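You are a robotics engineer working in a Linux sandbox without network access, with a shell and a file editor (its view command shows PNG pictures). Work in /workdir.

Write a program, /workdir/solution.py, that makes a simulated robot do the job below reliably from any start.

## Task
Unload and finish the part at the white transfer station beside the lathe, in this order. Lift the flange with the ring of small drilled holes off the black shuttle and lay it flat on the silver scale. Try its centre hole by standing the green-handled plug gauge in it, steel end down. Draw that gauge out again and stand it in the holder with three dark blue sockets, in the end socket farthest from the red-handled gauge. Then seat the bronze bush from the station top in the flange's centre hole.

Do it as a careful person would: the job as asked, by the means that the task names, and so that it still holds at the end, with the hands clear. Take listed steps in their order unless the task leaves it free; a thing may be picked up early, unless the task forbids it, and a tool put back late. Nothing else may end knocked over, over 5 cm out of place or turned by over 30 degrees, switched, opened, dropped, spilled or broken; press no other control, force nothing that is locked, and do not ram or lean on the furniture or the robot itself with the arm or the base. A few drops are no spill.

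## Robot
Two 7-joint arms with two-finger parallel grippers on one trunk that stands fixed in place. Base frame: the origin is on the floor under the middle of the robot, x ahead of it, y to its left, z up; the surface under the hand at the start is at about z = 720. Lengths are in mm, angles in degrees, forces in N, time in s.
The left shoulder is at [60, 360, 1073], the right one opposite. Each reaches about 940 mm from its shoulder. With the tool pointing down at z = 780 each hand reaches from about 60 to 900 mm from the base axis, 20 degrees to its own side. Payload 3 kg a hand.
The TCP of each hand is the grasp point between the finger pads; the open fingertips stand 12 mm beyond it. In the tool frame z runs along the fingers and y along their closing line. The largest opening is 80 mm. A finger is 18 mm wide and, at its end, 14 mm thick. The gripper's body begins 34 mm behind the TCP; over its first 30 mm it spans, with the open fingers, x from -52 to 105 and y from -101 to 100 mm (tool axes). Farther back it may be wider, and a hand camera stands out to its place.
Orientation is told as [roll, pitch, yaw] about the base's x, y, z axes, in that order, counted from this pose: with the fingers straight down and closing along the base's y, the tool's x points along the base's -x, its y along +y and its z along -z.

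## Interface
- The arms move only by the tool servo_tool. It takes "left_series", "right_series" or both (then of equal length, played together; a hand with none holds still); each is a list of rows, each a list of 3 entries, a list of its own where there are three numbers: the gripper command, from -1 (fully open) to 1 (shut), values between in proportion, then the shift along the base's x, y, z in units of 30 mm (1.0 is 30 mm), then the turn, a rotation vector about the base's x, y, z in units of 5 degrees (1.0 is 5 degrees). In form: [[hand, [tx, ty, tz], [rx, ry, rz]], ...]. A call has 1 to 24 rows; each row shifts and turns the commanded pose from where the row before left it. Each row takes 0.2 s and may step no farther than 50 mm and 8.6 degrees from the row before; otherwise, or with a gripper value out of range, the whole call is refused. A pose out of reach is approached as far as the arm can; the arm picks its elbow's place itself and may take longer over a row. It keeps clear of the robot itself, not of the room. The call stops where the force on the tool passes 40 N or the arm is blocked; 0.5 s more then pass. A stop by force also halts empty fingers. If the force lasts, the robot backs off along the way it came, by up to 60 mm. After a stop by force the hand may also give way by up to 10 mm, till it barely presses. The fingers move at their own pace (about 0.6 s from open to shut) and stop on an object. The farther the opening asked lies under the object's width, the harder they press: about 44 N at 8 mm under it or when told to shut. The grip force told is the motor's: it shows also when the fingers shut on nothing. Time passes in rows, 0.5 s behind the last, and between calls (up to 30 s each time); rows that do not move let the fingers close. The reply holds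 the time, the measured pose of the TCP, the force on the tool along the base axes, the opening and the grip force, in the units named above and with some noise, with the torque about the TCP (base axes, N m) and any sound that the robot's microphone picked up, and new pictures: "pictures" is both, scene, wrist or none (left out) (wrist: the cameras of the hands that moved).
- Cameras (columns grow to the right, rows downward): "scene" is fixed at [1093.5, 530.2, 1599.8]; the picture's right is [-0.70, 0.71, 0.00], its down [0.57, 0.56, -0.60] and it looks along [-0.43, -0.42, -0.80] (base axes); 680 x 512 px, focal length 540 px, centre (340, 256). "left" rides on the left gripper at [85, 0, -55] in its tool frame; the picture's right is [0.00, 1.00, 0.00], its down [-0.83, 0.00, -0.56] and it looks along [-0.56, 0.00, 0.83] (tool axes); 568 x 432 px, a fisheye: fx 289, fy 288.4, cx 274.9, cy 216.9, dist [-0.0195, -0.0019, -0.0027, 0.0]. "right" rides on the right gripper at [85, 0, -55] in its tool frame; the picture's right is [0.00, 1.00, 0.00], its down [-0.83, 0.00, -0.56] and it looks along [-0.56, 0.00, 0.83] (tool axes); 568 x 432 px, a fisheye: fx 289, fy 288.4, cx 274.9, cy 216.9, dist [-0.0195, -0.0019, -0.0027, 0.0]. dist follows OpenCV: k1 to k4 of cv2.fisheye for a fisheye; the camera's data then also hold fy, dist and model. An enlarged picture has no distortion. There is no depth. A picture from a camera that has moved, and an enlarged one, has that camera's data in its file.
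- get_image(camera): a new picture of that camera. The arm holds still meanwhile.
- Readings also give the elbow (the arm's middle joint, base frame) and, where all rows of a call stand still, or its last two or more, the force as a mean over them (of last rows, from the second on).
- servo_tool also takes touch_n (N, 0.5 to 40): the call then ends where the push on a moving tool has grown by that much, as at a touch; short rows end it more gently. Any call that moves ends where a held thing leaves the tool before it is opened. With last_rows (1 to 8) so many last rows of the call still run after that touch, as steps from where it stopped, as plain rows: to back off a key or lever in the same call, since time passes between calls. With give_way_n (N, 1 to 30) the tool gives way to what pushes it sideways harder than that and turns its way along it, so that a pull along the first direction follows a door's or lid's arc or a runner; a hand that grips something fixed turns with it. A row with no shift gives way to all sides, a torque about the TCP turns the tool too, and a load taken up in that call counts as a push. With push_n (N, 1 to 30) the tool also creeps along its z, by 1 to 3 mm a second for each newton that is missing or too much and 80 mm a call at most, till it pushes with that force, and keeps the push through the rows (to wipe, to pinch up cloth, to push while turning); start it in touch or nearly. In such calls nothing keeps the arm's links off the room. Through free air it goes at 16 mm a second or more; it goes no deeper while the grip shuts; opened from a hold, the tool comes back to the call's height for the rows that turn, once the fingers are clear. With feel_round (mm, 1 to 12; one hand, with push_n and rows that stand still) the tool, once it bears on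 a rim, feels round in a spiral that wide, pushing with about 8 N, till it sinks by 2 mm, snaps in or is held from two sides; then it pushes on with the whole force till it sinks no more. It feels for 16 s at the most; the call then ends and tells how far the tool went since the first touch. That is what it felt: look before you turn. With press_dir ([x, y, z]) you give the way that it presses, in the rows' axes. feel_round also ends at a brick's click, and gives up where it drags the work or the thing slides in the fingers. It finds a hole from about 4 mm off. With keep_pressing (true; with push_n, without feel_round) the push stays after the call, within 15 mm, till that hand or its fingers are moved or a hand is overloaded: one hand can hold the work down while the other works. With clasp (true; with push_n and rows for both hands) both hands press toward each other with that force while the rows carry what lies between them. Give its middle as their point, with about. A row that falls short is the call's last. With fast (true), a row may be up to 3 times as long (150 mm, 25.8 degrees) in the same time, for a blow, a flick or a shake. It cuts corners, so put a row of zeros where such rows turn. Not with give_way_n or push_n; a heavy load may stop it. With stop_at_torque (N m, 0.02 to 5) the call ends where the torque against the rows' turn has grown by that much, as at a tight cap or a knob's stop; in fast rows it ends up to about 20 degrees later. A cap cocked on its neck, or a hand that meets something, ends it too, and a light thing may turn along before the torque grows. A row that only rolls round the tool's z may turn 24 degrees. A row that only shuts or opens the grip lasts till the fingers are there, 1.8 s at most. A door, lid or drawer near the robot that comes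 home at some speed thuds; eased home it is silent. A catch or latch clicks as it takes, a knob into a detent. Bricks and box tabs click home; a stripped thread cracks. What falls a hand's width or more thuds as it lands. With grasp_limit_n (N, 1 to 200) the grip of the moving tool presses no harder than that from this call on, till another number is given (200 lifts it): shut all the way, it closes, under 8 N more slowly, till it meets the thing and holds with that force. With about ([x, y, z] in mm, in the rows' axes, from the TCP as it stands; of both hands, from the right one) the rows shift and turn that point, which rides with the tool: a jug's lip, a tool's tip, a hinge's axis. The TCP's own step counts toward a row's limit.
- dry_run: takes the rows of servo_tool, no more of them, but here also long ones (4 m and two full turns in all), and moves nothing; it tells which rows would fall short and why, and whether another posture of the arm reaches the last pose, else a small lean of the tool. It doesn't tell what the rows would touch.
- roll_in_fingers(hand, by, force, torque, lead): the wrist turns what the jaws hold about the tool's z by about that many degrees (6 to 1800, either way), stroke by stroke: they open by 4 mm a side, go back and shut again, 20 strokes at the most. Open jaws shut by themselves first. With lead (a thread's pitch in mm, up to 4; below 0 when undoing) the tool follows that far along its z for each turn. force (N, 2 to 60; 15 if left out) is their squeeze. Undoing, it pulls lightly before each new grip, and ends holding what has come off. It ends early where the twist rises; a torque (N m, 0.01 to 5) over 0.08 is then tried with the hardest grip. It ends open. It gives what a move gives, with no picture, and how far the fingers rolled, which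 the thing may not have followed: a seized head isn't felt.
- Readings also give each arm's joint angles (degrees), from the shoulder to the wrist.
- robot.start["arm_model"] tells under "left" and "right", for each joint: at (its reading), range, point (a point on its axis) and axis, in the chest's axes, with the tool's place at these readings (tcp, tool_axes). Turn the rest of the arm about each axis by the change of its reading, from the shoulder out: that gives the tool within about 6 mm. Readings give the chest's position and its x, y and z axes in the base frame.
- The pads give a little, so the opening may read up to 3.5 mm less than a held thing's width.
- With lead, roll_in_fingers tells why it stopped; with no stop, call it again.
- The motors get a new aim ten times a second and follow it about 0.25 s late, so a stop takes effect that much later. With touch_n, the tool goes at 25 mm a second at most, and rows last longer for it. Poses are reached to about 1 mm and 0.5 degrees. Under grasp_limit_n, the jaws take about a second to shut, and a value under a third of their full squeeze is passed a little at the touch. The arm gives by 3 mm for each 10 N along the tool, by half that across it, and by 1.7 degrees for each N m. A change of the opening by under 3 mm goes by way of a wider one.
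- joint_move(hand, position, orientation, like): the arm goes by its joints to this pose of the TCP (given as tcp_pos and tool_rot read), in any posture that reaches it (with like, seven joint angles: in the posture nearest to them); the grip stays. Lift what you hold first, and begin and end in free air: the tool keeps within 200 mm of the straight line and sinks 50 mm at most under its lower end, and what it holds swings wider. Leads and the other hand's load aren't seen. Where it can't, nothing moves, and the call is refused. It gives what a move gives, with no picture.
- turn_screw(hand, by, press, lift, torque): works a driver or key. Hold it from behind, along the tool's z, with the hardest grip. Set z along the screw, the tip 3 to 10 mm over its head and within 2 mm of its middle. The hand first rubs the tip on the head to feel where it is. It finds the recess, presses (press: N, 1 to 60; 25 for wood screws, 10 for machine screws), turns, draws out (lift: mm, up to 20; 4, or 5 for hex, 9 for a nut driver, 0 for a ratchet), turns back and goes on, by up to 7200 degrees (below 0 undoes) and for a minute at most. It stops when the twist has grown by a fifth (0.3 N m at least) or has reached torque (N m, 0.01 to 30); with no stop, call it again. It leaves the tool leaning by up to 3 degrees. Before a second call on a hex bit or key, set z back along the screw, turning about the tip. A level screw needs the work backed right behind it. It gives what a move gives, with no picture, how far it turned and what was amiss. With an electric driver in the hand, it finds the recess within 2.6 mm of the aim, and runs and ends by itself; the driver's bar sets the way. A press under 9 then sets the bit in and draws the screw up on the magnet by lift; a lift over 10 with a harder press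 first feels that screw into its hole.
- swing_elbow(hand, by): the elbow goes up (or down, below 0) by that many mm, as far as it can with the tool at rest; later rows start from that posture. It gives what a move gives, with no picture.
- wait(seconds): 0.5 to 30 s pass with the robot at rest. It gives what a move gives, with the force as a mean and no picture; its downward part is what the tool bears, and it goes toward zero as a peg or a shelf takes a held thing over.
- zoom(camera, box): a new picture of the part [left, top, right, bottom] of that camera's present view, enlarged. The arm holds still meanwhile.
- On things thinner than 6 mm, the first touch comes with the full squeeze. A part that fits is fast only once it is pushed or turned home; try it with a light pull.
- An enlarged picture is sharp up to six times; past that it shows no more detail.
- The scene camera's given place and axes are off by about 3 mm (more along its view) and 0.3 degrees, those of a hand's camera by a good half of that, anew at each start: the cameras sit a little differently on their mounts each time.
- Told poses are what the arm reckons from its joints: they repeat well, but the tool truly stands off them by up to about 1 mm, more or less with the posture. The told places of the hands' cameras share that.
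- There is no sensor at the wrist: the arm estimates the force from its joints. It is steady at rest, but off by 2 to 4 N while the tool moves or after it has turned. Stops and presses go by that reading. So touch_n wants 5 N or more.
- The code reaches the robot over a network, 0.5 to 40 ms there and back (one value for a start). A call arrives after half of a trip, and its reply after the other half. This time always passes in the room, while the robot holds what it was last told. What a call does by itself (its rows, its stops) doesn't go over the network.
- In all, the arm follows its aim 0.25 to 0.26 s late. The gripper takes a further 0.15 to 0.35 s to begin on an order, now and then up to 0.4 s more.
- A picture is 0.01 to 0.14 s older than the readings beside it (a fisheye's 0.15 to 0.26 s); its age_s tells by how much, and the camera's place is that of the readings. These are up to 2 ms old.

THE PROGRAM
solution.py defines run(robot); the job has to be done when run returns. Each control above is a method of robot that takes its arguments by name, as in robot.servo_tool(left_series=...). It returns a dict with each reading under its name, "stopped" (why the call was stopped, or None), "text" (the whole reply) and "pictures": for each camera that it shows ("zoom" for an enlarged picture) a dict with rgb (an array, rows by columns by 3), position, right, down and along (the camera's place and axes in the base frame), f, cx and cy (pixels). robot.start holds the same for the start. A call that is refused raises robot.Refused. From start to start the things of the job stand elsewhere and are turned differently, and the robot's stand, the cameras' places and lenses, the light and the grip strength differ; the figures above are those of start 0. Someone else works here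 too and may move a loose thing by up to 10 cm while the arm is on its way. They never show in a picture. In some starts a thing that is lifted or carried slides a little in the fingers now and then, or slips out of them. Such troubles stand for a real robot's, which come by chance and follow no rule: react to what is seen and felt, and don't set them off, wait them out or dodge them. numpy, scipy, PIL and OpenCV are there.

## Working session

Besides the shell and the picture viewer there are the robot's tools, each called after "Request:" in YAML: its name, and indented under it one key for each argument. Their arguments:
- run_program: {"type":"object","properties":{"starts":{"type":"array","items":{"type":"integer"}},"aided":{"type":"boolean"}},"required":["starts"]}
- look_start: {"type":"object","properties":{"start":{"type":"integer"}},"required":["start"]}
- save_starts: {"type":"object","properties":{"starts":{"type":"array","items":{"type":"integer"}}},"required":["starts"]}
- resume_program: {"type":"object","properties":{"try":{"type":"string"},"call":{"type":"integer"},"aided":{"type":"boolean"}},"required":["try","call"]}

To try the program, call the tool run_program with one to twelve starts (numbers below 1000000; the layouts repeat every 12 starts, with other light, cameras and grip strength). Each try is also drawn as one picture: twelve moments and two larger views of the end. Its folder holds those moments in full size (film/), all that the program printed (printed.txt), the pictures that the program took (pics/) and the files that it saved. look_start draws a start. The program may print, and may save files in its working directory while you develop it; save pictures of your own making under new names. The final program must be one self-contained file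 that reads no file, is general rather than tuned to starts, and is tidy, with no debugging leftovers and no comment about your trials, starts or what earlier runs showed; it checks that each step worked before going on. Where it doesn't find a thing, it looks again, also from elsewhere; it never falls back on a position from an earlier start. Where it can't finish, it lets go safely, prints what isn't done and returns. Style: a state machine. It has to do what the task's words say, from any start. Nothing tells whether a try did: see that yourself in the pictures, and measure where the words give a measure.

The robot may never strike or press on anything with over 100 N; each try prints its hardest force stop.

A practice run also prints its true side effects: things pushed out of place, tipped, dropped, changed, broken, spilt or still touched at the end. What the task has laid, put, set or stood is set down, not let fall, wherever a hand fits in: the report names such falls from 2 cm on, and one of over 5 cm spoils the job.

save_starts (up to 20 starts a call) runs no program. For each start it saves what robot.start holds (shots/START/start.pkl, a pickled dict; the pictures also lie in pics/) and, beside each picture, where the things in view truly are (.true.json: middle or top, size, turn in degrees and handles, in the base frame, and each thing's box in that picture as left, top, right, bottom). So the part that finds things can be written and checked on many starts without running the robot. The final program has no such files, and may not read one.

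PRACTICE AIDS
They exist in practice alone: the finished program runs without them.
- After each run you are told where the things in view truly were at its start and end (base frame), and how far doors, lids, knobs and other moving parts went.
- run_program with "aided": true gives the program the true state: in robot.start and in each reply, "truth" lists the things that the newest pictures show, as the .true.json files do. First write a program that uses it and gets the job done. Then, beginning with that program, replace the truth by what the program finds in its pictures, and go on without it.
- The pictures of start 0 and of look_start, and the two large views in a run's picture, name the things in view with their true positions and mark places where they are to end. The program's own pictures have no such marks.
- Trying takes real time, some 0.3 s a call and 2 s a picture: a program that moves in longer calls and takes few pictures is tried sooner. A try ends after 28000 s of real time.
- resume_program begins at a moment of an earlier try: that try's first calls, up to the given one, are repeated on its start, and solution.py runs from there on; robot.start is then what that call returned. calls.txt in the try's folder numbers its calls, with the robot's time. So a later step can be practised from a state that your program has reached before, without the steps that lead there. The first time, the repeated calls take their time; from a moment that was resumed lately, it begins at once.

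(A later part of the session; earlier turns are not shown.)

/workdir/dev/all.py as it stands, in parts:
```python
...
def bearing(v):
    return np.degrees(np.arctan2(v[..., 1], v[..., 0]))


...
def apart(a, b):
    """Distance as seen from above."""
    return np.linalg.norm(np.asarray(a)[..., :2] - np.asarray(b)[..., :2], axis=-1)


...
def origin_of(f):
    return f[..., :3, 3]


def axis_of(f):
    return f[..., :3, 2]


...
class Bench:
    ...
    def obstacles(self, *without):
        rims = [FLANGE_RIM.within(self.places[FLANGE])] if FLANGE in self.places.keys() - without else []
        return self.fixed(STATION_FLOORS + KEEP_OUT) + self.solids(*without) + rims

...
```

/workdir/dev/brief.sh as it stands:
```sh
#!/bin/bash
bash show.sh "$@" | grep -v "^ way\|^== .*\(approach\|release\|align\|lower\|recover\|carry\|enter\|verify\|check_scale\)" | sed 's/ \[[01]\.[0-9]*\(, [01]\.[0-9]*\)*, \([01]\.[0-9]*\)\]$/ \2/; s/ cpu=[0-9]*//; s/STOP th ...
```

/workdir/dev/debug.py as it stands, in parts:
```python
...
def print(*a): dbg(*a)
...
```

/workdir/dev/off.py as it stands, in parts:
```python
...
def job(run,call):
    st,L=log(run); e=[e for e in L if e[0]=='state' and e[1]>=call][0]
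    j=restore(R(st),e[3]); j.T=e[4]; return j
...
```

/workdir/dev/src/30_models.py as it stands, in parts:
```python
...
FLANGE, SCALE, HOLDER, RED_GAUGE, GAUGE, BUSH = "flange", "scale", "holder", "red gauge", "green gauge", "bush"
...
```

```bash
cd /workdir/dev; cat debug.py; W=170 bash brief.sh 045_start85 | head -90
```

```text
# ================= development wrapper
import pickle, time, functools, traceback, builtins, base64, zlib, re
np.set_printoptions(precision=1,suppress=True,linewidth=200,legacy='1.25')
NAMES={FLANGE:'drilled flange',SCALE:'parts scale',HOLDER:'gauge holder',RED_GAUGE:'red plug gauge',GAUGE:'green plug gauge',BUSH:'bronze bush'}
HALF={FLANGE:16,SCALE:9,HOLDER:16.5,RED_GAUGE:57.5,GAUGE:57.5,BUSH:14}
DBG=[]; RESUME=None; EXPERIMENT=None
def dbg(*a): DBG.append(' '.join(str(x) for x in a))
def print(*a): dbg(*a)
def say(*a): dbg(*a); builtins.print(*a)
class Spy:
    def __init__(s,r,start=None):
        s.r=r; s.start=start or r.start; s.Refused=r.Refused; s.T={}; s.n=0; s.clock=0; s.fresh=set(); s.eat(r.start)
    def eat(s,rep):
        if rep.get('truth'): s.fresh=set()
        for t in rep.get('truth') or []:
            o=s.T.get(t['name']); s.fresh.add(t['name']); t['held']=t['name']==NAMES.get(JOB and JOB.held)
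            if o and 'centre' in t and np.abs(np.subtract(t['centre'],o['centre'])).max()>2.5 and not t['held'] and 'tare' not in t['name']:
                dbg('      TRUTH','put' if o.get('held') else 'moved',t['name'],o['centre'],'->',t['centre'],'tilt',t.get('tilt'))
            s.T[t['name']]=t
    def __getattr__(s,k):
        f=getattr(s.r,k)
        def g(**kw):
            rep=f(**kw); s.n+=1; s.eat(rep); s.clock=rep.get('clock',s.clock); s.last=rep
            LOG.append(('call',s.n,k,kw,{a:b for a,b in rep.items() if a not in('pictures','truth')}))
            for p in (rep.get('pictures') or {}).values(): p['call']=s.n
            if k=='servo_tool':
                h='left' if 'left_series' in kw else 'right'; o=' '.join('%s=%s'%(a,b) for a,b in kw.items() if 'series' not in a and a!='press_dir' and b!=200)
                snd=[l for l in rep['text'].split('\n') if 'sound' in l or 'heard' in l or 'first touch' in l or 'leant' in l]
                if rep['stopped'] or o or snd: dbg('      #%d'%s.n,h,o,np.array(rep[h+'_tcp_pos']+rep[h+'_tool_rot']),'F',np.array(rep[h+'_contact_force']),'w',rep[h+'_width'],(rep['stopped'] or '')[:130],snd or '')
            return rep
        return g
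JOB=None; LOG=[]
def versus(name,place):
    t=JOB.robot.T.get(NAMES[name]); c=carry_points(place,UP[None]*HALF[name])[0]
    return '%s %s tilt %.1f'%(name,c,slant(axis_of(place)))+(' err %s true tilt %s%s'%(c-t['centre'],t['tilt'],'' if NAMES[name] in JOB.robot.fresh else ' (old)') if t else '')
def wrapm(cls,name,after=None,before=None):
    f=getattr(cls,name,None)
    if not f: return
    @functools.wraps(f)
    def g(self,*a,**k):
        b=before(self,*a,**k) if before else None
        t=time.process_time(); r=f(self,*a,**k)
        if after: after(self,r,b,time.process_time()-t,*a,**k)
        return r
    setattr(cls,name,g)
def freeze(x,j):
    if isinstance(x,Arm): return ('@arm',j.arms.index(x))
    if isinstance(x,tuple) and hasattr(x,'_fields'): return ('@nt',type(x).__name__,{k:freeze(v,j) for k,v in x._asdict().items()})
    if isinstance(x,Counter): return ('@counter',[(freeze(k,j),v) for k,v in x.items()])
    if isinstance(x,list): return [freeze(v,j) for v in x]
    if isinstance(x,dict): return {k:freeze(v,j) for k,v in x.items()}
    return None if isinstance(x,View) or callable(x) else copy.deepcopy(x)
def thaw(x,j):
    if isinstance(x,tuple) and x and isinstance(x[0],str):
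        if x[0]=='@arm': return j.arms[x[1]]
        if x[0]=='@nt':
            if x[1]=='Step': return next(s for s in STEPS if (s.thing,s.support)==(x[2]['thing'],x[2]['support']))
            c=globals()[x[1]]; return c(*[thaw(x[2].get(k),j) for k in c._fields])
        if x[0]=='@counter': return Counter({thaw(k,j):v for k,v in x[1]})
    if isinstance(x,list): return [thaw(v,j) for v in x]
    if isinstance(x,dict): return {k:thaw(v,j) for k,v in x.items()}
    return x
def parts(j): return [j,j.bench,*j.arms,j.scene,*j.eyes.values()]
def snapshot(j):
    return [{k:freeze(v,j) for k,v in o.__dict__.items() if k not in('robot','arms','eyes','scene','bench','first','balls','column')} for o in parts(j)]
def restore(robot,snap):
    c=Camera.__init__
    def init(s,robot,name,arm=None): s.robot=robot
    Camera.__init__=init; j=Job(robot); Camera.__init__=c
    for o,d in zip(parts(j),snap): o.__dict__.update({k:thaw(v,j) for k,v in d.items()})
    return j
def state_hook(nm):
    def b(self):
        dbg('== #%d t=%.0f cpu=%.0f %s [%s -> %s] %s at %s'%(self.robot.n,self.robot.clock,time.process_time(),nm,self.step.thing,self.step.support,self.arm.name,self.arm.pose),'w',self.arm.width)
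        LOG.append(('state',self.robot.n,nm,snapshot(self),dict(self.robot.T)))
    return b
for nm in 'survey locate approach grip lift carry align lower enter swing_up check_scale release press_home verify recover finish give_up shift_grip'.split(): wrapm(Job,nm,before=state_hook(nm))
def _rev(self,r,b,t,view,names):
    ch=[n for n in self.places if n not in b[0] or self.places[n] is not b[0][n]]
    for n in ch:
        t_=JOB.robot.T.get(NAMES[n]); e=np.linalg.norm(carry_points(self.places[n],UP[None]*HALF[n])[0]-t_['centre']) if t_ else 0
        if n not in b[0] or n in b[1] or np.linalg.norm(origin_of(self.places[n])-origin_of(b[0][n]))>5 or e>5: dbg('    review #%s: %s g%.1f'%(view.call,versus(n,self.places[n]),self.grains[n]))
    if self.missing-b[1]: dbg('    review #%s: now missing'%view.call,self.missing-b[1])
    if t>6: dbg('    review took %.1f'%t)
wrapm(Bench,'review',_rev,lambda self,*a:(dict(self.places),set(self.missing)))
TR=[]
wrapm(Bench,'track',lambda self,r,b,t,*a,**k:TR.append(round(float(r.score),2)))
wrapm(Job,'check_scale',lambda *a:dbg('    scale ok',TR),lambda *a:TR.clear())
wrapm(Cell,'inspect',lambda self,r,b,t,n,*a:dbg('    inspect #%d'%self.robot.n,versus(n,r),TR[:6]),lambda *a:TR.clear())
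wrapm(Cell,'measure_hold',lambda self,r,b,t,*a:dbg('    hold #%d'%self.robot.n,pose_of(self.hold),versus(self.held,self.held_place()),TR[:6]),lambda *a:TR.clear())
wrapm(Options,'best_way',lambda self,r,b,t,p:dbg('    way',*((r.arm.name,'hold',pose_of(r.hold)[[1,2,4]],'pick',np.rint(r.pick).astype(int).tolist(),'put',np.rint(r.put).astype(int).tolist(),r.support,r.side) if r.cost<1e9 else ()),'cost %.0f of %d (%.1fs)'%(r.cost,len(p),t)))
wrapm(Planner,'route',lambda self,r,b,t,*a:dbg('    route',self.build.name,r and ' '.join(str(np.rint(c).astype(int).tolist()) for c in r[1:]),'room %.0f'%min(self.room(self.line(a,b)).min() for a,b in zip(r,r[1:])) if r else '','(%.1fs)'%t))
def _view(self,r,b,t,picture,blockers=()):
    r.call=picture.get('call',0)
    if JOB: LOG.append(('view',r.call,self.name,{**{k:v for k,v in picture.items() if k!='rgb'},'png':cv2.imencode('.png',picture['rgb'])[1]},snapshot(JOB),{k:JOB.robot.T[k] for k in JOB.robot.fresh}))
wrapm(Camera,'view',_view)
def run(robot):
    global JOB
    try:
        if RESUME:
            st,n,nm,snap,T=pickle.loads(zlib.decompress(base64.b64decode(RESUME)))
            spy=Spy(robot,st); spy.n=n; spy.T=T; JOB=restore(spy,snap); JOB.survey=getattr(JOB,nm)
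        else: JOB=Job(Spy(robot))
        if EXPERIMENT: EXPERIMENT(JOB)
        else: JOB.run()
    except Exception: say(traceback.format_exc())
    finally:
        open('dbg.txt','w').write('\n'.join(DBG)+'\n')
        pickle.dump(({k:v for k,v in JOB.robot.start.items() if k!='pictures'},LOG),open('log.pkl','wb'))
        builtins.print('cpu %.0f'%time.process_time(),dict(Counter(re.sub('^[^:]*: ','',l)[:60] for l in DBG if l.startswith('Setback'))),[l[:40] for l in DBG if l.startswith(('Not done','The '))],'LEANT'*any('leant' in l for l in DBG))
== #0 t=0 survey [flange -> scale] left at [453.7 338.1 1086.1 0. 0. 0. ] w 80.1
 review #12: scale [782.6 -131.1 729. ] tilt 0.0 err [-0.4 -0.1 0. ] tt 0 g1.6
 review #12: red gauge [359.8 -24.2 785.5] tilt 0.0 err [-0.2 -2.2 0.5] tt 0 g1.4
 review #12: G [331.6 177.1 777.5] tilt 0.0 err [7.6 -1.9 0.5] tt 0 g1.4
 review #12: holder [362. 36.1 736.5] tilt 0.0 err [2. -0.9 0.5] tt 0 g1.3
 review #12: bush [438. -7.6 734. ] tilt 0.0 err [1. -0.6 0. ] tt 0 g1.3
== #12 t=14 locate [flange -> scale] left at [568.6 49.7 974.9 0. 0. -90. ] w 80.1
 review #14: flange [841.4 149.5 799.6] tilt 14.7 err [1.4 0.5 1.6] tt 15 g1.0
 inspect #16 flange [841.3 149.2 798.4] tilt 14.7 err [1.3 0.2 0.4] tt 15 [0.9]
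== #16 t=25 grip [flange -> scale] left at [789.1 150.8 849.9 0. -14.8 -89.7] w 80.1
 #20 left 10.0 [790.1 150.2 802.6 0.5 -14.7 -89.9] F [2.6 0.1 1.9] w 80.1 
== #22 t=38 lift [flange -> scale] left at [789.7 150.7 802.6 0.1 -14.8 -89.9] w 75.0
 hold #25 [-0.2 -53.2 21. -0. 0. -0. ] flange [843. 149. 849.5] tilt 14.7 err [1. 0. -0.5] tt 15 0.94
 hold #29 [-0.4 -53.5 21. 0. 0. 0. ] flange [806.8 30.9 829.8] tilt 8.3 err [0.8 -1.1 -0.2] tt 8 0.96
 hold #32 [-0.1 -53.6 21. 0. 0. -0. ] flange [758.5 -109.1 809.3] tilt 0.5 err [1.5 -1.1 -0.7] tt 0 0.94
 scale ok [0.86]
 #37 left 10 [717.2 -78.8 758.2 0.6 0. -126.5] F [-5.4 2.8 6.9] w 75.0 
 review #43: scale [782.9 -132. 729. ] tilt 0.0 err [-0.1 -1. 0. ] tt 0 g1.3
 inspect #43 flange [757.7 -109.7 754. ] tilt 0.0 err [0.7 -0.7 0. ] tt 0 0.81
== #43 t=68 locate [flange -> scale] left at [702.7 -68.4 977.8 0.5 -0.4 -36.9] w 80.1
 inspect #55 flange [757.7 -109.5 754. ] tilt 0.0 err [0.7 -0.5 0. ] tt 0 [0.94]
== #55 t=92 grip [flange -> scale] right at [758.1 -160.7 804. 0. 0. 0. ] w 80.1
 #58 right 10.0 [757.6 -160.3 759.5 0. 0. 0. ] F [-0.6 1.5 1.4] w 80.1 
== #60 t=99 lift [flange -> scale] right at [757.5 -160.4 759.5 0.1 0. 0.1] w 75.3
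 hold #63 [-0.7 -51.4 21.3 0.1 0.1 0. ] flange [758.3 -110.2 808.3] tilt 0.2 err [0.3 -0.2 0.3] tt 0 0.94
 hold #67 [-0.8 -51.6 21.3 0.1 0.1 0. ] flange [764. -115.4 808.2] tilt 0.3 err [0. -0.4 0.2] tt 0 0.93
 hold #70 [-0.6 -51.3 21.3 0.1 0.1 0. ] flange [783.3 -131.5 808.4] tilt 0.1 err [0.3 -0.5 0.4] tt 0 0.94
 scale ok [0.87]
 #75 right 10 [787.6 -183.4 759.5 0.3 0. 4.9] F [0. 1.4 -5.5] w 75.3 STOP touch
 review #80: scale [783.5 -130.9 729. ] tilt 0.0 err [0.5 0.1 0. ] tt 0 g1.1
 inspect #80 flange [784.4 -130.5 754. ] tilt 0.0 err [0.4 0.5 0. ] tt 0 [0.89]
Done: lay the flange on the scale.
== #80 t=124 locate [G -> flange] right at [782.8 -130.4 974.4 -0.3 0.2 4.8] w 80.1
 review #83: G [325.6 179.2 777.5] tilt 0.0 err [1.6 0.2 0.5] tt 0 g1.1
 inspect #89 G [325. 179.6 777.5] tilt 0.0 err [1. 0.6 0.5] tt 0 [0.97]
== #89 t=138 grip [G -> flange] right at [325. 180.3 856.2 -0.2 20. 7.1] w 44.0
 #93 right 10.0 [324.7 179.5 811.4 -0.2 20. 7.6] F [1.9 -4. 2.2] w 44.0 
== #94 t=146 lift [G -> flange] right at [324.7 179.5 811.5 -0.2 20. 7.6] w 17.1
 hold #98 [-0.3 -0.1 92. -0. 20. -0. ] G [325.1 179.6 831.9] tilt 0.2 err [1.1 0.6 -0.1] tt 0 0.85
 hold #104 [-0.4 -0.2 92. 0. 20. -0. ] G [678.3 -58.9 869.7] tilt 0.2 err [1.3 -0.9 -0.3] tt 0 0.81
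 hold #108 [-0.5 -0.1 92. 0. 20. -0. ] G [784.2 -131.4 849.7] tilt 0.2 err [1.2 -1.4 -0.3] tt 0 0.84
 inspect #108 flange [784.1 -130.8 754. ] tilt 0.0 err [0.1 0.2 0. ] tt 0 [0.86]
 hold #114 [-0.6 -0.5 92. 0. 20. -0. ] G [784.2 -131. 827.4] tilt 0.2 err [1.2 -1. -0.6] tt 0 0.85
 inspect #114 flange [784.3 -131. 754. ] tilt 0.0 err [0.3 -0. 0. ] tt 0 0.82
 TRUTH moved drilled flange [784.0, -131.0, 754.0] -> [780.0, -132.0, 754.0] tilt 0
 #120 right 10 [779.8 -133.2 829.6 0.4 20.1 -59.8] F [1.4 0.1 -0.2] w 16.2 STOP touch
 inspect #126 G [779.7 -132.8 795.5] tilt 0.0 err [0.7 -0.8 0.5] tt 0 [0.98]
 inspect #126 flange [779.3 -132.6 754. ] tilt 0.0 err [0.3 -0.6 0. ] tt 0 0.82
Done: stand the G in the flange's centre hole.
== #126 t=195 locate [G -> holder] right at [779.6 -133.1 875.9 0.3 20.1 -59.8] w 44.2
 inspect #129 G [779.3 -132.9 795.5] tilt 0.0 err [0.3 -0.9 0.5] tt 0 [0.89]
== #129 t=198 grip [G -> holder] right at [779.5 -132.9 875.2 -0.2 20.2 -64.9] w 44.2
 #132 right 10.0 [779.9 -133.1 829.6 -0.2 20.2 -64.9] F [3. -1.4 1.8] w 44.2 
== #133 t=205 lift [G -> holder] right at [779.9 -133.1 829.7 -0.2 20.2 -64.9] w 16.8
 hold #137 [-0.5 -0.2 92. -0. 20. 0. ] G [779.6 -133.4 849.6] tilt 0.3 err [0.6 -1.4 -0.4] tt 0 0.87
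 hold #142 [-0.5 -0. 92. -0. 20. 0. ] G [484.4 28.1 889.7] tilt 0.0 err [1.4 0.1 -0.3] tt 0 0.86
 TRUTH moved bronze bush [437.0, -7.0, 734.0] -> [449.0, -8.0, 734.0] tilt 0
 #143 right [378.5 86.4 881.3 -0.1 20. 16.4] F [3.6 4.6 0.2] w 0.0 OUT ['heard: thud']
SETBACK the G is not in the fingers.
== #144 t=222 locate [G -> holder] right at [378.6 85.7 881.1 -0.1 20. 16.4] w 44.0
 review #145: G [426.5 -50.8 731.7] tilt 95.6 err [1.5 -0.8 -1.3] tt 95 g2.2
 review #149: bush [449.6 -8.3 734. ] tilt 0.0 err [0.6 -0.3 0. ] tt 0 g1.1
SETBACK no hand can take the G there.
== #150 t=235 locate [G -> holder] right at [423.6 -50.6 975.5 0.1 0.1 16.7] w 44.0
 review #151: holder [362.6 35.8 736.5] tilt 0.0 err [2.6 -1.2 0.5] tt 0 g2.2
 review #151: G [425.5 -51.4 732.4] tilt 93.9 err [0.5 -1.4 -0.6] tt 95 g2.2
SETBACK no hand can take the G there.
== #155 t=246 locate [G -> holder] right at [424.5 -51.2 975.4 -0.2 -0.1 76.4] w 44.0
 review #156: holder [362.6 35.9 736.5] tilt 0.0 err [2.6 -1.1 0.5] tt 0 g2.2
 review #156: G [425.4 -51.5 732.4] tilt 93.7 err [0.4 -1.5 -0.6] tt 95 g2.2
SETBACK no hand can take the G there.
== #160 t=259 locate [G -> holder] right at [422.8 -51.4 975.6 -0.2 -0.2 16.7] w 44.0
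 review #161: holder [362.6 35.9 736.5] tilt 0.0 err [2.6 -1.1 0.5] tt 0 g2.2
 review #161: G [424.7 -51.6 731.3] tilt 94.0 err [-0.3 -1.6 -1.7] tt 95 g2.2
SETBACK no hand can take the G there.
== #164 t=272 locate [G -> holder] right at [421.8 -51.7 975.5 -0.2 -0.2 16.7] w 44.0
 review #165: holder [362.6 35.9 736.5] tilt 0.0 err [2.6 -1.1 0.5] tt 0 g2.2
 review #165: G [424.5 -51.7 731.5] tilt 93.7 err [-0.5 -1.7 -1.5] tt 95 g2.2
SETBACK no hand can take the G there.
== #169 t=287 locate [G -> holder] right at [423.4 -51.2 975.3 -0.2 -0.1 76.6] w 44.0
 review #170: holder [362.6 35.9 736.5] tilt 0.0 err [2.6 -1.1 0.5] tt 0 g2.2
 review #170: G [424.6 -51.7 731.4] tilt 93.8 err [-0.4 -1.7 -1.6] tt 95 g2.2
SETBACK no hand can take the G there.
== #174 t=301 locate [G -> holder] right at [422.2 -51.2 975.3 0. -0.3 16.4] w 44.0
 review #175: holder [362.6 35.9 736.5] tilt 0.0 err [2.6 -1.1 0.5] tt 0 g2.2
 review #175: G [424.5 -51.8 731.5] tilt 93.6 err [-0.5 -1.8 -1.5] tt 95 g2.2
SETBACK no hand can take the G there.
== #178 t=314 locate [G -> holder] right at [423.8 -51.8 975.4 0. -0.3 16.4] w 44.0
 review #179: holder [362.6 35.8 736.5] tilt 0.0 err [2.6 -1.2 0.5] tt 0 g2.2
 review #179: G [424.7 -51.6 731.5] tilt 93.6 err [-0.3 -1.6 -1.5] tt 95 g2.2
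```

```bash
cd /workdir/dev; cat off.py; cat t69.py; cat t50.py; python3 off.py 045_start85 151 156; cat src/50_planning.py
```

```text
"""offline access to logs: job(run,call) rebuilds the Job at a state; view(run,call)"""
from lib import *
import lib, builtins
exec(open('/workdir/dev/debug.py').read().split('def state_hook')[0].replace('def print(*a): dbg(*a)',''),lib.__dict__)
from lib import *
_c={}
def log(run):
    if run not in _c: _c.clear(); _c[run]=pickle.load(open(f'/workdir/runs/{run}/log.pkl','rb'))
    return _c[run]
class R:
    Refused=KeyError
    def __init__(s,st): s.start=st
def job(run,call):
    st,L=log(run); e=[e for e in L if e[0]=='state' and e[1]>=call][0]
    j=restore(R(st),e[3]); j.T=e[4]; return j
def getview(run,call):
    st,L=log(run); e=[e for e in L if e[0]=='view' and e[1]>=call][0]
    j=restore(R(st),e[4]); j.T=e[5]; p=dict(e[3]); p['rgb']=cv2.imdecode(p['png'],1)
    cam=j.scene if e[2]=='scene' else j.eyes[j.arms[e[2]=='right']]
    cam.take=lambda b:cam.view(p,b); v=j.take(cam); v.cam=e[2]; v.call=e[1]
    return j,v
def views(run): return [(e[1],e[2][0]+('z' if 'zoom' in [c[2] for c in log(run)[1] if c[0]=='call' and c[1]==e[1]] else '')) for e in log(run)[1] if e[0]=='view']
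def sheet(ims,cols,out='/workdir/dev/a.png',w=520):
    h=int(w*0.76); S=np.zeros((h*((len(ims)+cols-1)//cols),w*cols,3),np.uint8)
    for k,(t,im) in enumerate(ims):
        s=min(w/im.shape[1],h/im.shape[0]); im=cv2.resize(im,(int(im.shape[1]*s),int(im.shape[0]*s)),interpolation=cv2.INTER_AREA); cv2.putText(im,str(t),(4,14),0,0.5,(0,255,255),1)
        S[k//cols*h:,k%cols*w:][:im.shape[0],:im.shape[1]]=im
    cv2.imwrite(out,S)
if __name__=='__main__':
    ims=[]
    for a in sys.argv[1:]:
        if '_' in a: run=a; continue
        j,v=getview(run,int(a)); ims.append((f'{run} {v.call}',draw(v,[],1,False)))
    if ims: sheet(ims,min(3,len(ims)) if len(ims)!=4 else 2)
    else: print(' '.join('%d%s'%x for x in views(run)))
from off import *
from t50 import why
j=job('041_start83',268); o=j.options; P=j.bench.places[BUSH]; ax=axis_of(P); print(origin_of(P),bearing(ax),len(j.bench.obstacles(BUSH)))
for arm in j.arms:
  pl=o.planner(arm)
  for rise in (7,10):
    for pitch in (0,15,-15):
        for flip in (0,180):
            p=arm.poses(frame_of(np.r_[origin_of(P)+26*ax+UP*rise,0,pitch,bearing(ax)+flip]))
            print(arm.name,p.round(),why(pl,p))
from mc import *
import lib
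np.set_printoptions(precision=1)
def why(pl,pose):
    wrist, elbow, hinge, slack = pl.build.posture(pose[None])
    back = unit(elbow - wrist)
    links = [wrist + aside * hinge + behind * back for aside, behind, _ in FOREARM_BALLS]
    c = np.concatenate([carry_points(frame_of(pose[None]), pl.balls[:, :3]), np.stack(links, axis=1)], axis=1)[0]
    c[:,2]+=pl.leeway
    G=np.array([s.distance(c)-pl.radii for s in pl.solids]); G+=5*(pl.leeway>0)*(G-LEAST_ROOM).clip(0)
    i,k=np.unravel_index(G.argmin(),G.shape)
    return 'slack %.0f solid %d ball %s gap %.1f'%(slack[0],i,pl.balls[k] if k<len(pl.balls) else ('fore',k-len(pl.balls)),G.min())
if __name__=='__main__':
  for s in (1,4,8,10):
    j=setup(s,STEPS[3]); o=j.options; print(s)
    for p in o.picks(j.bench.places[BUSH]):
        print(p.arm.name,pose_of(p.hold)[4],round(p.cost,1),p.pick,why(o.planner(p.arm),p.pick))
# ---------------------------------------------------------------- the arms' build, and planning

UPPER_ARM, FOREARM, FOREARM_DROOP, WRIST_OFFSET, WRIST_LENGTH = 326.6, 392.8, 12.1, 88.0, 207.0
FULL_OPENING, FINGERTIP = 80.0, 12.0
LEAST_ROOM, ROUTE_ROOM, AMPLE_ROOM = 6.0, 18.0, 60.0

# The gripper body and its corners, the box and camera on it, and the last link;
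# then that link's beak and cable, which are mirrored on the right arm.
HAND_BALLS = np.vstack([
    balls(22, [0], np.linspace(-82, 82, 9), [-54, -80]), balls(10, [-9, 9], [-93, 93], [-42]),
    balls(18, [-36], [-8, 8], [-48, -68]), balls(24, [90], [-4, 4], [-59]),
    balls(13, [65], [0], [-80]), balls(13, [47], [0], [-92]),
    balls(36, [0], [0], [-92]), balls(50, [0], [0], [-135, -170, -207, -240])])
LEFT_WRIST_BALLS = np.vstack([balls(34, [-12, 12], [60], [-128]), balls(16, [0], [-88, -62], [-112])])
# The forearm, from the wrist to the elbow: how far inward, how far back, and the radius.
FOREARM_BALLS = np.array([[-5, 0, 56], [35, 0, 60], [72, 0, 64], [65, 70, 58], [45, 140, 58],
                          [10, 210, 60], [0, 300, 70], [0, FOREARM, 100]])
NO_LOAD = np.zeros((0, 4))

Posture = namedtuple("Posture", "wrist elbow hinge slack")


def finger_balls(opening):
    """The fingers: the corners of their tips, their pads and their roots."""
    parts = ((3, [-6.5, 6.5], 3, [9.3]), (3, [-6.5, 6.5], 11, [9.3]),
             (8, [-3, 3], 7, [4, -4]), (12, [0], 16, [-15, -27]))
    return np.vstack([balls(radius, xs, [side * (opening / 2 + y)], zs)
                      for radius, xs, y, zs in parts for side in (-1, 1)])


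def hand_solids(opening):
    """What hides a hand camera's view: the gripper's body and its fingers."""
    return [box((-28, 28), (-105, 105), (-100, -34))] + [
        box((-10, 10), side * (opening / 2 + np.array(ys)), zs)
        for side in (-1, 1) for ys, zs in (((0.5, 16), (-8, FINGERTIP)), ((7, 30), (-35, -6)))]


class Build:
    """An arm's geometry, with the elbow over the line from the shoulder to the wrist."""

    def __init__(self, shoulder, side):
        self.shoulder, self.side = shoulder, side
        self.column = drum(95, (0, shoulder[2] + 70), *shoulder[:2])
        self.balls = np.vstack([HAND_BALLS, LEFT_WRIST_BALLS * [1, side, 1, 1]])
        self.forearm = FOREARM_BALLS

    def easy_yaw(self, points):
        """The yaw that has the last joint in the middle of its range."""
        return bearing(points[..., :3] - self.shoulder) - 45.0 * self.side

    def poses(self, tools):
        """Poses for tool frames, each yaw counted the way round that the last joint can take."""
        poses = pose_of(tools)
        easy = self.easy_yaw(poses)
        poses[..., 5] = easy + wrap(poses[..., 5] - easy)
        return poses

    def posture(self, poses):
        """Where the joints are, and how far (mm or degrees) the arm is from a limit."""
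        tools = frame_of(poses)
        axis = axis_of(tools)
        root = origin_of(tools) - WRIST_LENGTH * axis
        forearm = unit((root - self.shoulder) * [1, 1, 0]) - 0.5 * UP
        for _ in range(4):
            outward = unit(forearm - dot(forearm, axis)[..., None] * axis)
            wrist = root - WRIST_OFFSET * outward
            span = np.linalg.norm(wrist - self.shoulder, axis=-1, keepdims=True)
            ahead = (wrist - self.shoulder) / span
            above = unit(UP - ahead[..., 2:] * ahead)
            rise = np.arccos(np.clip((FOREARM ** 2 + span ** 2 - UPPER_ARM ** 2) / (2 * FOREARM * span), -1, 1))
            droop = rise + np.radians(FOREARM_DROOP)
            forearm = ahead * np.cos(droop) - above * np.sin(droop)
        elbow = wrist - FOREARM * (ahead * np.cos(rise) - above * np.sin(rise))
        hinge = np.cross(outward, axis)
        bend = np.degrees(np.arccos(dot(forearm, axis).clip(-1, 1)))
        back = -tools[..., :3, 0]
        twist = np.degrees(np.arctan2(dot(back, hinge), dot(back, outward))) + 45.0 * self.side
        roughly = poses[..., 5] - self.easy_yaw(poses)
        twist = roughly + wrap(twist - roughly)
        slack = np.min([UPPER_ARM + FOREARM - span[..., 0], apart(wrist, self.shoulder) - 190.0,
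                        bend - 10.0, 2 * (158.0 - np.abs(twist))], axis=0)
        return Posture(wrist, elbow, -self.side * hinge, slack)

    def solids(self, pose):
        """The arm in rough, as it stands in the way of the other arm or of the scene camera."""
        wrist, elbow, hinge, _ = self.posture(pose)
        hand = [box((-32, 32), (-105, 105), (-125, -34)), box((-52, 112), (-20, 20), (-100, -36)),
                box((-10, 10), (-68, 68), (-34, FINGERTIP)), drum(70, (-280, -100))]
        return placed(hand, frame_of(pose)) + [
            rod(wrist - 15 * hinge, wrist + 80 * hinge, 60), rod(wrist + 30 * hinge, elbow, 80),
            rod(elbow, self.shoulder, 100), self.column]


class Planner:
    """Measures the room that an arm, with what it holds, has among solids, and finds it ways.

    A planner for taking or setting down lets the fingers and the load come right down on things.
    """

    def __init__(self, build, solids, opening, load=NO_LOAD, down=False):
        self.build = build
        self.solids = [*solids, build.column]
        parts = [build.balls, finger_balls(opening), load, build.forearm]
        self.balls = np.vstack(parts[:-1])
        self.radii = np.concatenate([part[:, -1] for part in parts])
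        self.leeway = down * np.repeat([0, LEAST_ROOM - 0.5, LEAST_ROOM + 4, 0], [len(part) for part in parts])

    def room(self, poses):
        wrist, elbow, hinge, slack = self.build.posture(poses)
        room = np.minimum(slack, AMPLE_ROOM)
        live = np.flatnonzero(room > -AMPLE_ROOM / 4)
        back = unit(elbow - wrist)
        links = [wrist + aside * hinge + behind * back for aside, behind, _ in FOREARM_BALLS]
        centres = np.concatenate([carry_points(frame_of(poses)[live], self.balls[:, :3]),
                                  np.stack(links, axis=1)[live]], axis=1)
        centres[..., 2] += self.leeway
        lows, highs = (centres - self.radii[:, None]).min(axis=1), (centres + self.radii[:, None]).max(axis=1)
        for solid in self.solids:
            middle, extent = origin_of(solid.frame), np.abs(solid.frame[:3, :3]) @ solid.half
            gap = np.maximum(lows - middle - extent, middle - extent - highs).max(axis=1)
            near = gap < room[live].clip(0)
            gaps = solid.distance(centres[near]) - self.radii
            gaps += 5 * (self.leeway > 0) * (gaps - LEAST_ROOM).clip(0)
            room[live[near]] = np.minimum(room[live[near]], gaps.min(axis=1))
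        return room

    @staticmethod
    def length(a, b):
        return np.linalg.norm((b - a) * [1, 1, 1, 3, 3, 1.8], axis=-1)

    def line(self, a, b):
        return np.linspace(a, b, 2 + int(self.length(a, b) / 8))

    def paced(self, a, b):
        """A pose for each row from a to b: close together at the ends and where room is tight."""
        poses = self.line(a, b)
        from_ends = np.minimum(self.length(a, poses), self.length(b, poses))
        pace = np.clip(np.minimum(0.5 * self.room(poses), 8 + 0.5 * from_ends), 9, 30)
        rows = np.maximum(self.length(poses[0], poses[1]) / pace[1:], np.abs(poses[1] - poses[0])[3:].sum() / 7.5)
        clock = np.r_[0, np.cumsum(rows + 1e-6)]
        shares = np.interp(np.linspace(0, clock[-1], int(clock[-1]) + 2), clock, np.linspace(0, 1, len(poses)))
        return a + np.r_[shares[1:], 1][:, None] * (b - a)

    def levelled(self, pose, table):
        """A pose with the hand upright and a straight way to it: near, low and over the table if that can be."""
        spans, bearings, rises, turns = combinations(
            (1, 20, 40, 60, 85, 115, 150), range(0, 360, 24), (0, 12, 25, 50, 90, 140), (0, -20, 20)).T
        points = pose[:3] + spans[:, None] * heading(bearings) + np.outer(rises, UP)
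        poses = np.c_[points, 0 * turns, 0 * turns, pose[5] + turns]
        overhang = table.distance(points * [1, 1, 0] + UP * (STATION_TOP - 20))
        costs = spans + 2 * rises + np.abs(turns) + 2 * overhang + 2 * tightness(self.room(poses))
        wanted = min(self.room(pose[None])[0] - 2, LEAST_ROOM + 2)
        choices = poses[np.argsort(costs)[:min(300, np.isfinite(costs).sum())]]
        return next((choice for choice in choices if self.room(self.line(pose, choice)).min() >= wanted), pose)

    def level_route(self, start, goal, table):
        """Corners of a free way, with the hand upright for as much of it as can be."""
        far = self.length(start, goal) > 60
        middle = far and self.route(self.levelled(start, table), self.levelled(goal, table))
        return [start, *middle, goal] if middle else self.route(start, goal)

    def route(self, start, goal):
        """Corners of a free way: straight, else over the top, else round by random trees."""
        ends = self.room(np.array([start, goal]))

        def free(*corners):
            poses = np.vstack([self.line(a, b) for a, b in zip(corners, corners[1:])])
            wanted = np.minimum(ends[0] - 2 + 0.08 * self.length(start, poses),
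                                ends[1] - 2 + 0.08 * self.length(goal, poses))
            return np.all(self.room(poses) >= wanted.clip(max=ROUTE_ROOM))

        if free(start, goal):
            return [start, goal]
        for level in max(start[2], goal[2]) + np.arange(0, 260, 20):
            over_start, over_goal = raised(start, level - start[2]), raised(goal, level - goal[2])
            for bends in ([], [np.r_[over_goal[:3], start[3:]]], [np.r_[over_start[:3], goal[3:]]]):
                corners = [start, over_start, *bends, over_goal, goal]
                if free(*corners):
                    return self.shortened(corners, free)
        corners = self.explore(start, goal, free)
        return corners and self.shortened(corners, free)

    def explore(self, start, goal, free):
        random = np.random.default_rng(0)
        trees = [[[start]], [[goal]]]
        upright = np.abs([start[3:5], goal[3:5]]).max() < 1
        for attempt in range(2000):
            tilt = 0 if upright and attempt < 1000 else 10
            aim = start + random.uniform(0, 1, 6) * (goal - start)
            aim = raised(aim, 60) + random.normal(0, [90, 90, 70, 0.6 * tilt, tilt, 30])
            reached = []
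            for tree in trees if attempt % 2 else trees[::-1]:
                branch = tree[np.argmin(self.length(np.array([way[-1] for way in tree]), aim))]
                for pose in np.linspace(branch[-1], aim, 2 + int(self.length(branch[-1], aim) / 40))[1:]:
                    if not free(branch[-1], pose):
                        break
                    branch = branch + [pose]
                    tree.append(branch)
                aim = branch[-1]
                reached.append(branch)
            if np.allclose(reached[0][-1], reached[1][-1]):
                corners = reached[0] + reached[1][::-1]
                return corners if attempt % 2 else corners[::-1]
        return None

    @staticmethod
    def shortened(corners, free):
        kept = [0]
        while kept[-1] < len(corners) - 1:
            here = kept[-1]
            kept.append(next(k for k in range(len(corners) - 1, here, -1)
                             if k == here + 1 or free(corners[here], corners[k])))
        return [corners[k] for k in kept]
```

View /workdir/dev/a.png

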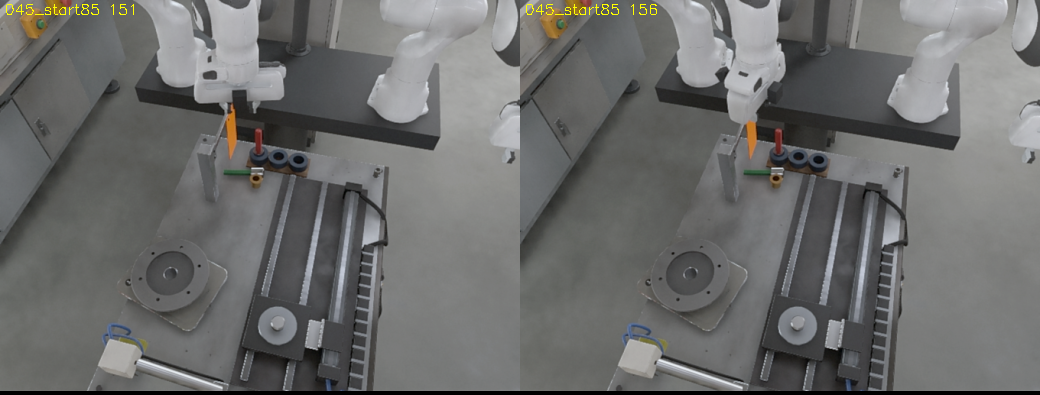

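```bash
cd /workdir/dev; python3 off.py 045_start85 149 154; cat src/30_models.py; cat > t73.py <<'E'
from off import *
from t50 import why
j=job('045_start85',150); o=j.options; P=j.bench.places[GAUGE]; ax=axis_of(P); print(origin_of(P),bearing(ax),len(j.bench.obstacles(GAUGE)))
for k,s in enumerate(j.bench.obstacles(GAUGE)):
    if apart(origin_of(s.frame),origin_of(P))<260: print(k,origin_of(s.frame).round(),np.round(s.half))
E
python3 t73.py
```

```text
# ---------------------------------------------------------------- the station and its things

# A thing's own frame has its origin in the middle of its foot, and z up.  The station's frame
# lies on its top under the middle of the shuttle, with x along the rails, away from the holder.
STATION_TOP, STATION_X, STATION_Y = 720.0, (-542.0, 223.0), (-372.0, 190.0)
SHUTTLE_PIN = 62.0
FLANGE_RADIUS, RECESS_RADIUS, HUB_RADIUS, MOUTH_RADIUS = 89.4, 55.4, 32.0, 15.9
FLANGE_TOP, BORE_MOUTH, HUB_TOP = 32.0, 26.0, 24.0
GAUGE_TOP, HANDLE_TOP, HANDLE_RADIUS = 115.0, 113.0, 9.0
PLUG_TOP, PLUG_LEAD, PLUG_RADIUS = 34.0, 0.5, 14.7
BUSH_TOP, COLLAR_EDGE, COLLAR_SEAT, SLEEVE_LEAD = 28.0, 27.0, 25.0, 0.5
COLLAR_RADIUS, SLEEVE_RADIUS, LINING_RADIUS = 17.9, 14.85, 10.4
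GAUGE_LIE, BUSH_LIE = 94.0, 83.0                    # their tilts when they lie on their sides
SCALE_HALF, SCALE_TOP, TARE_KEY = (85.0, 110.0), 18.0, (56.0, -86.0)
SOCKET_PITCH, SOCKET_TOP, SOCKET_FLOOR, SOCKET_OUTER, SOCKET_INNER = 58.0, 33.0, 8.0, 27.5, 16.25

TABLE, BASE_PLATE = STATION_FLOORS = [box(STATION_X, STATION_Y, (-700, 0)), box((-438, 138), (-90, 150), (0, 8.5))]
STATION_SOLIDS = [
    box((-430, 118), (-68, -52), (0, 22)),          # rails
    box((-430, 118), (22, 38), (0, 22)),
    box((-61, 61), (-78, 80), (0, 40)),             # shuttle, its disc and its pin
    drum(42, (0, 44), y=-15),
    drum(14, (0, SHUTTLE_PIN), y=-15),
    box((-410, 88), (80, 128), (0, 62)),            # drive cylinder, carriage, cable chain, hose
    box((-30, 30), (55, 128), (0, 68)),
    box((-260, 90), (148, 182), (0, 22)),
    box((-405, -255), (128, 215), (20, 50), 30),
    box((-336, -298), (-282, -247), (0, 198)),      # post, with its bar and orange plate
    box((-495, -336), (-255, -246), (166, 190)),
    box((-507, -437), (-247, -242), (32, 188)),
    box((128, 170), (-335, -278), (0, 95)),         # valve block on its post, and slanted cylinder
    box((106, 195), (-335, -230), (95, 222)),
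    box((135, 185), (-230, -150), (70, 185)),
    box((135, 185), (-150, -72), (50, 125)),
    box((135, 185), (-112, -72), (0, 50)),
]
FLANGE_RIM = drum(FLANGE_RADIUS, (HUB_TOP, FLANGE_TOP))
KEEP_OUT = [
    box((-545, -485), (105, 200), (0, 30)),         # the corner where a loose socket is kept
    box((-1900, -1190), (-540, -20), (-720, 1500)),  # the cabinet behind the robot
]

# A shape gives its outline for an eye, the solids that hide parts of that outline, the colour
# channels that show it best, and how far (mm) a true edge may lie off the outline.
Shape = namedtuple("Shape", "outline core channels slack")

GREY = np.array([[0.33], [0.33], [0.33]])
GREEN = np.array([[-0.9, 0.2], [1.2, 0.2], [-0.3, 0.2]])
RED = np.array([[0.9, 0.2], [-0.45, 0.2], [-0.45, 0.2]])
BRONZE = np.array([[0.6, 0.15], [0.4, 0.15], [-1.0, 0.15]])
BLUE = np.array([[-0.7, 0.33], [0.0, 0.33], [1.2, 0.33]])


def rectangle(xs, ys, z, shade=0, count=20):
    return polygon([(xs[i], ys[j], z) for i, j in ((0, 0), (1, 0), (1, 1), (0, 1))], shade, count)


def near_arc(radius, z, eye):
    outline = ring(radius, z)
    return outline[facing(outline, eye)]


def station_outline(eye):
    return np.vstack([
        rectangle(STATION_X, STATION_Y, 0),
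        edge((-438, 150, 6), (-438, -90, 6), -1, 24), edge((-438, -90, 6), (-90, -90, 6), -1, 30),
        *(edge((-425, y, 24), (-110, y, 24), shade, 14)
          for y, shade in ((-68, 1), (-52, -1), (22, 1), (38, -1))),
        *(edge((x, -244, 40), (x, -244, 180), 0, 12) for x in (-508, -436))])


def flange_outline(eye):
    return np.vstack([ring(FLANGE_RADIUS, FLANGE_TOP - 0.5), near_arc(FLANGE_RADIUS, HUB_TOP, eye),
                      ring(RECESS_RADIUS, FLANGE_TOP, -1, 72), ring(MOUTH_RADIUS, BORE_MOUTH, 0, 24)])


def gauge_outline(eye):
    corners = HANDLE_RADIUS * heading(60.0 * np.arange(6))
    lit = facing(polygon(corners, count=1), eye)
    lines = [edge(corners[k] + UP * PLUG_TOP, corners[k] + UP * HANDLE_TOP, -1 if lit[k] else 1, 20)
             for k in range(6) if lit[k] != lit[k - 1]]
    cap = polygon(corners + UP * HANDLE_TOP, count=5)
    return np.vstack([*lines, cap[facing(cap, eye) != (eye[2] > GAUGE_TOP)],
                      ring(PLUG_RADIUS, PLUG_TOP, 0, 36), near_arc(PLUG_RADIUS, PLUG_LEAD, eye),
                      flanks(PLUG_RADIUS, (PLUG_LEAD, PLUG_TOP), eye, 5)])


def bush_outline(eye):
    if eye[2] > BUSH_TOP / 2:
        rings = [ring(COLLAR_RADIUS, COLLAR_EDGE), ring(LINING_RADIUS, BUSH_TOP, 0, 36),
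                 near_arc(SLEEVE_RADIUS, SLEEVE_LEAD, eye)]
    else:
        rings = [ring(COLLAR_RADIUS, COLLAR_SEAT), ring(LINING_RADIUS, 0.0, 0, 36),
                 ring(SLEEVE_RADIUS, SLEEVE_LEAD)]
    return np.vstack([*rings, flanks(SLEEVE_RADIUS, (SLEEVE_LEAD, COLLAR_SEAT), eye, 8 if abs(unit(eye)[2]) > 0.5 else 20)])


def scale_outline(eye):
    sides = rectangle(*np.outer(SCALE_HALF, (-1, 1)), SCALE_TOP, count=24)
    return np.vstack([sides[np.any(np.abs(sides[:, :2]) < np.subtract(SCALE_HALF, 14.0), axis=1)],
                      rectangle((-30, 30), (-97, -73), SCALE_TOP, count=6), ring(9, SCALE_TOP, -1, 28, *TARE_KEY)])


def holder_outline(eye):
    return np.vstack([ring(radius, SOCKET_TOP, shade, 32, x) for x in SOCKET_PITCH * np.arange(-1, 2)
                      for radius, shade in ((SOCKET_OUTER, 0), (SOCKET_INNER, -1))])


def finger_outline(eye):
    return np.vstack([line for side in (-1, 1) for line in (
        edge((9, side * 48.8, -5), (9, side * 48.8, 9), -side, 14),
        edge((-8, side * 47.3, -6.2), (8, side * 47.3, -6.2), -side, 10),
        edge((9, side * 44, 9.8), (9, side * 52, 9.8), 0, 8))])


STATION = Shape(station_outline, [], GREY, 2.5)
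OPEN_FINGERS = Shape(finger_outline, [], GREY, 0.3)

# A model has a shape, the solids that it fills and a hull of points on which it can come to rest;
# maybe also a paint that shows at its spots.
Model = namedtuple("Model", "shape solids hull paint spots", defaults=(None, None))


def hoops(*sections):
    return np.vstack([ring(radius, z, count=12)[:, :3] for radius, z in sections])


def gauge_model(channels, paint):
    core = [drum(7.2, (PLUG_TOP, HANDLE_TOP - 1)), drum(PLUG_RADIUS - 1, (2, PLUG_TOP - 1))]
    solids = [drum(HANDLE_RADIUS, (0, GAUGE_TOP)), drum(PLUG_RADIUS, (0, PLUG_TOP))]
    hull = hoops((PLUG_RADIUS, 0), (PLUG_RADIUS, PLUG_TOP), *((8, z) for z in (55, 70, 85, 100, 113)))
    spots = edge(UP * 45, UP * 105)[:, :3]
    return Model(Shape(gauge_outline, core, channels, 0.7), solids, hull, paint, spots)


FLANGE, SCALE, HOLDER, RED_GAUGE, GAUGE, BUSH = "flange", "scale", "holder", "red gauge", "green gauge", "bush"
CARRIED = (FLANGE, GAUGE, BUSH)
MODELS = {
    FLANGE: Model(Shape(flange_outline, [], GREY, 0.8),
                  [drum(FLANGE_RADIUS, (HUB_TOP - 2, BORE_MOUTH)), drum(HUB_RADIUS, (0, HUB_TOP))],
                  hoops((HUB_RADIUS, 0), (FLANGE_RADIUS, HUB_TOP), (FLANGE_RADIUS, FLANGE_TOP))),
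    SCALE: Model(Shape(scale_outline, [], np.c_[GREY, GREEN[:, 0]], 1.8),
                 [box(*np.outer(SCALE_HALF, (-1, 1)), (0, SCALE_TOP), 15)],
                 lattice(np.linspace(-70, 70, 6), np.linspace(-95, 95, 8))),
    RED_GAUGE: gauge_model(RED, Paint(0, 13, 0.35)),
    GAUGE: gauge_model(GREEN, Paint(138, 28, 0.3)),
    HOLDER: Model(Shape(holder_outline, [], BLUE, 0.8),
                  [box((-86, 86), (-28, 28), (0, SOCKET_TOP), 28), box((-90, 90), (-35, 35), (0, SOCKET_FLOOR))],
                  lattice(np.linspace(-80, 80, 8), (-25, 0, 25)), Paint(220, 30, 0.12),
                  np.vstack([ring(22, SOCKET_TOP, 0, 12, x) for x in SOCKET_PITCH * np.arange(-1, 2)])[:, :3]),
    BUSH: Model(Shape(bush_outline, [drum(17.3, (25.5, 26.5)), drum(14.0, (1.5, 27))], BRONZE, 0.5),
                [drum(COLLAR_RADIUS, (0, BUSH_TOP))],
                hoops((SLEEVE_RADIUS, 0), (COLLAR_RADIUS, COLLAR_SEAT), (COLLAR_RADIUS, BUSH_TOP)),
                Paint(36, 12, 0.25), hoops((13, 3), (13, 15), (14, COLLAR_EDGE))),
}


[418.5   6.7 736. ] -82.0018572045569 30
13 [ 523. -115.  819.] [19. 18. 99.]
14 [ 424. -101.  898.] [80.  4. 12.]
15 [368. -95. 830.] [35.  2. 78.]
22 [361. -23. 786.] [ 9.  9. 58.]
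23 [361. -23. 745.] [15. 15. 17.]
24 [361.  38. 736.] [86. 28. 16.]
25 [361.  38. 724.] [90. 35.  4.]
26 [450.  -8. 734.] [18. 18. 14.]
```

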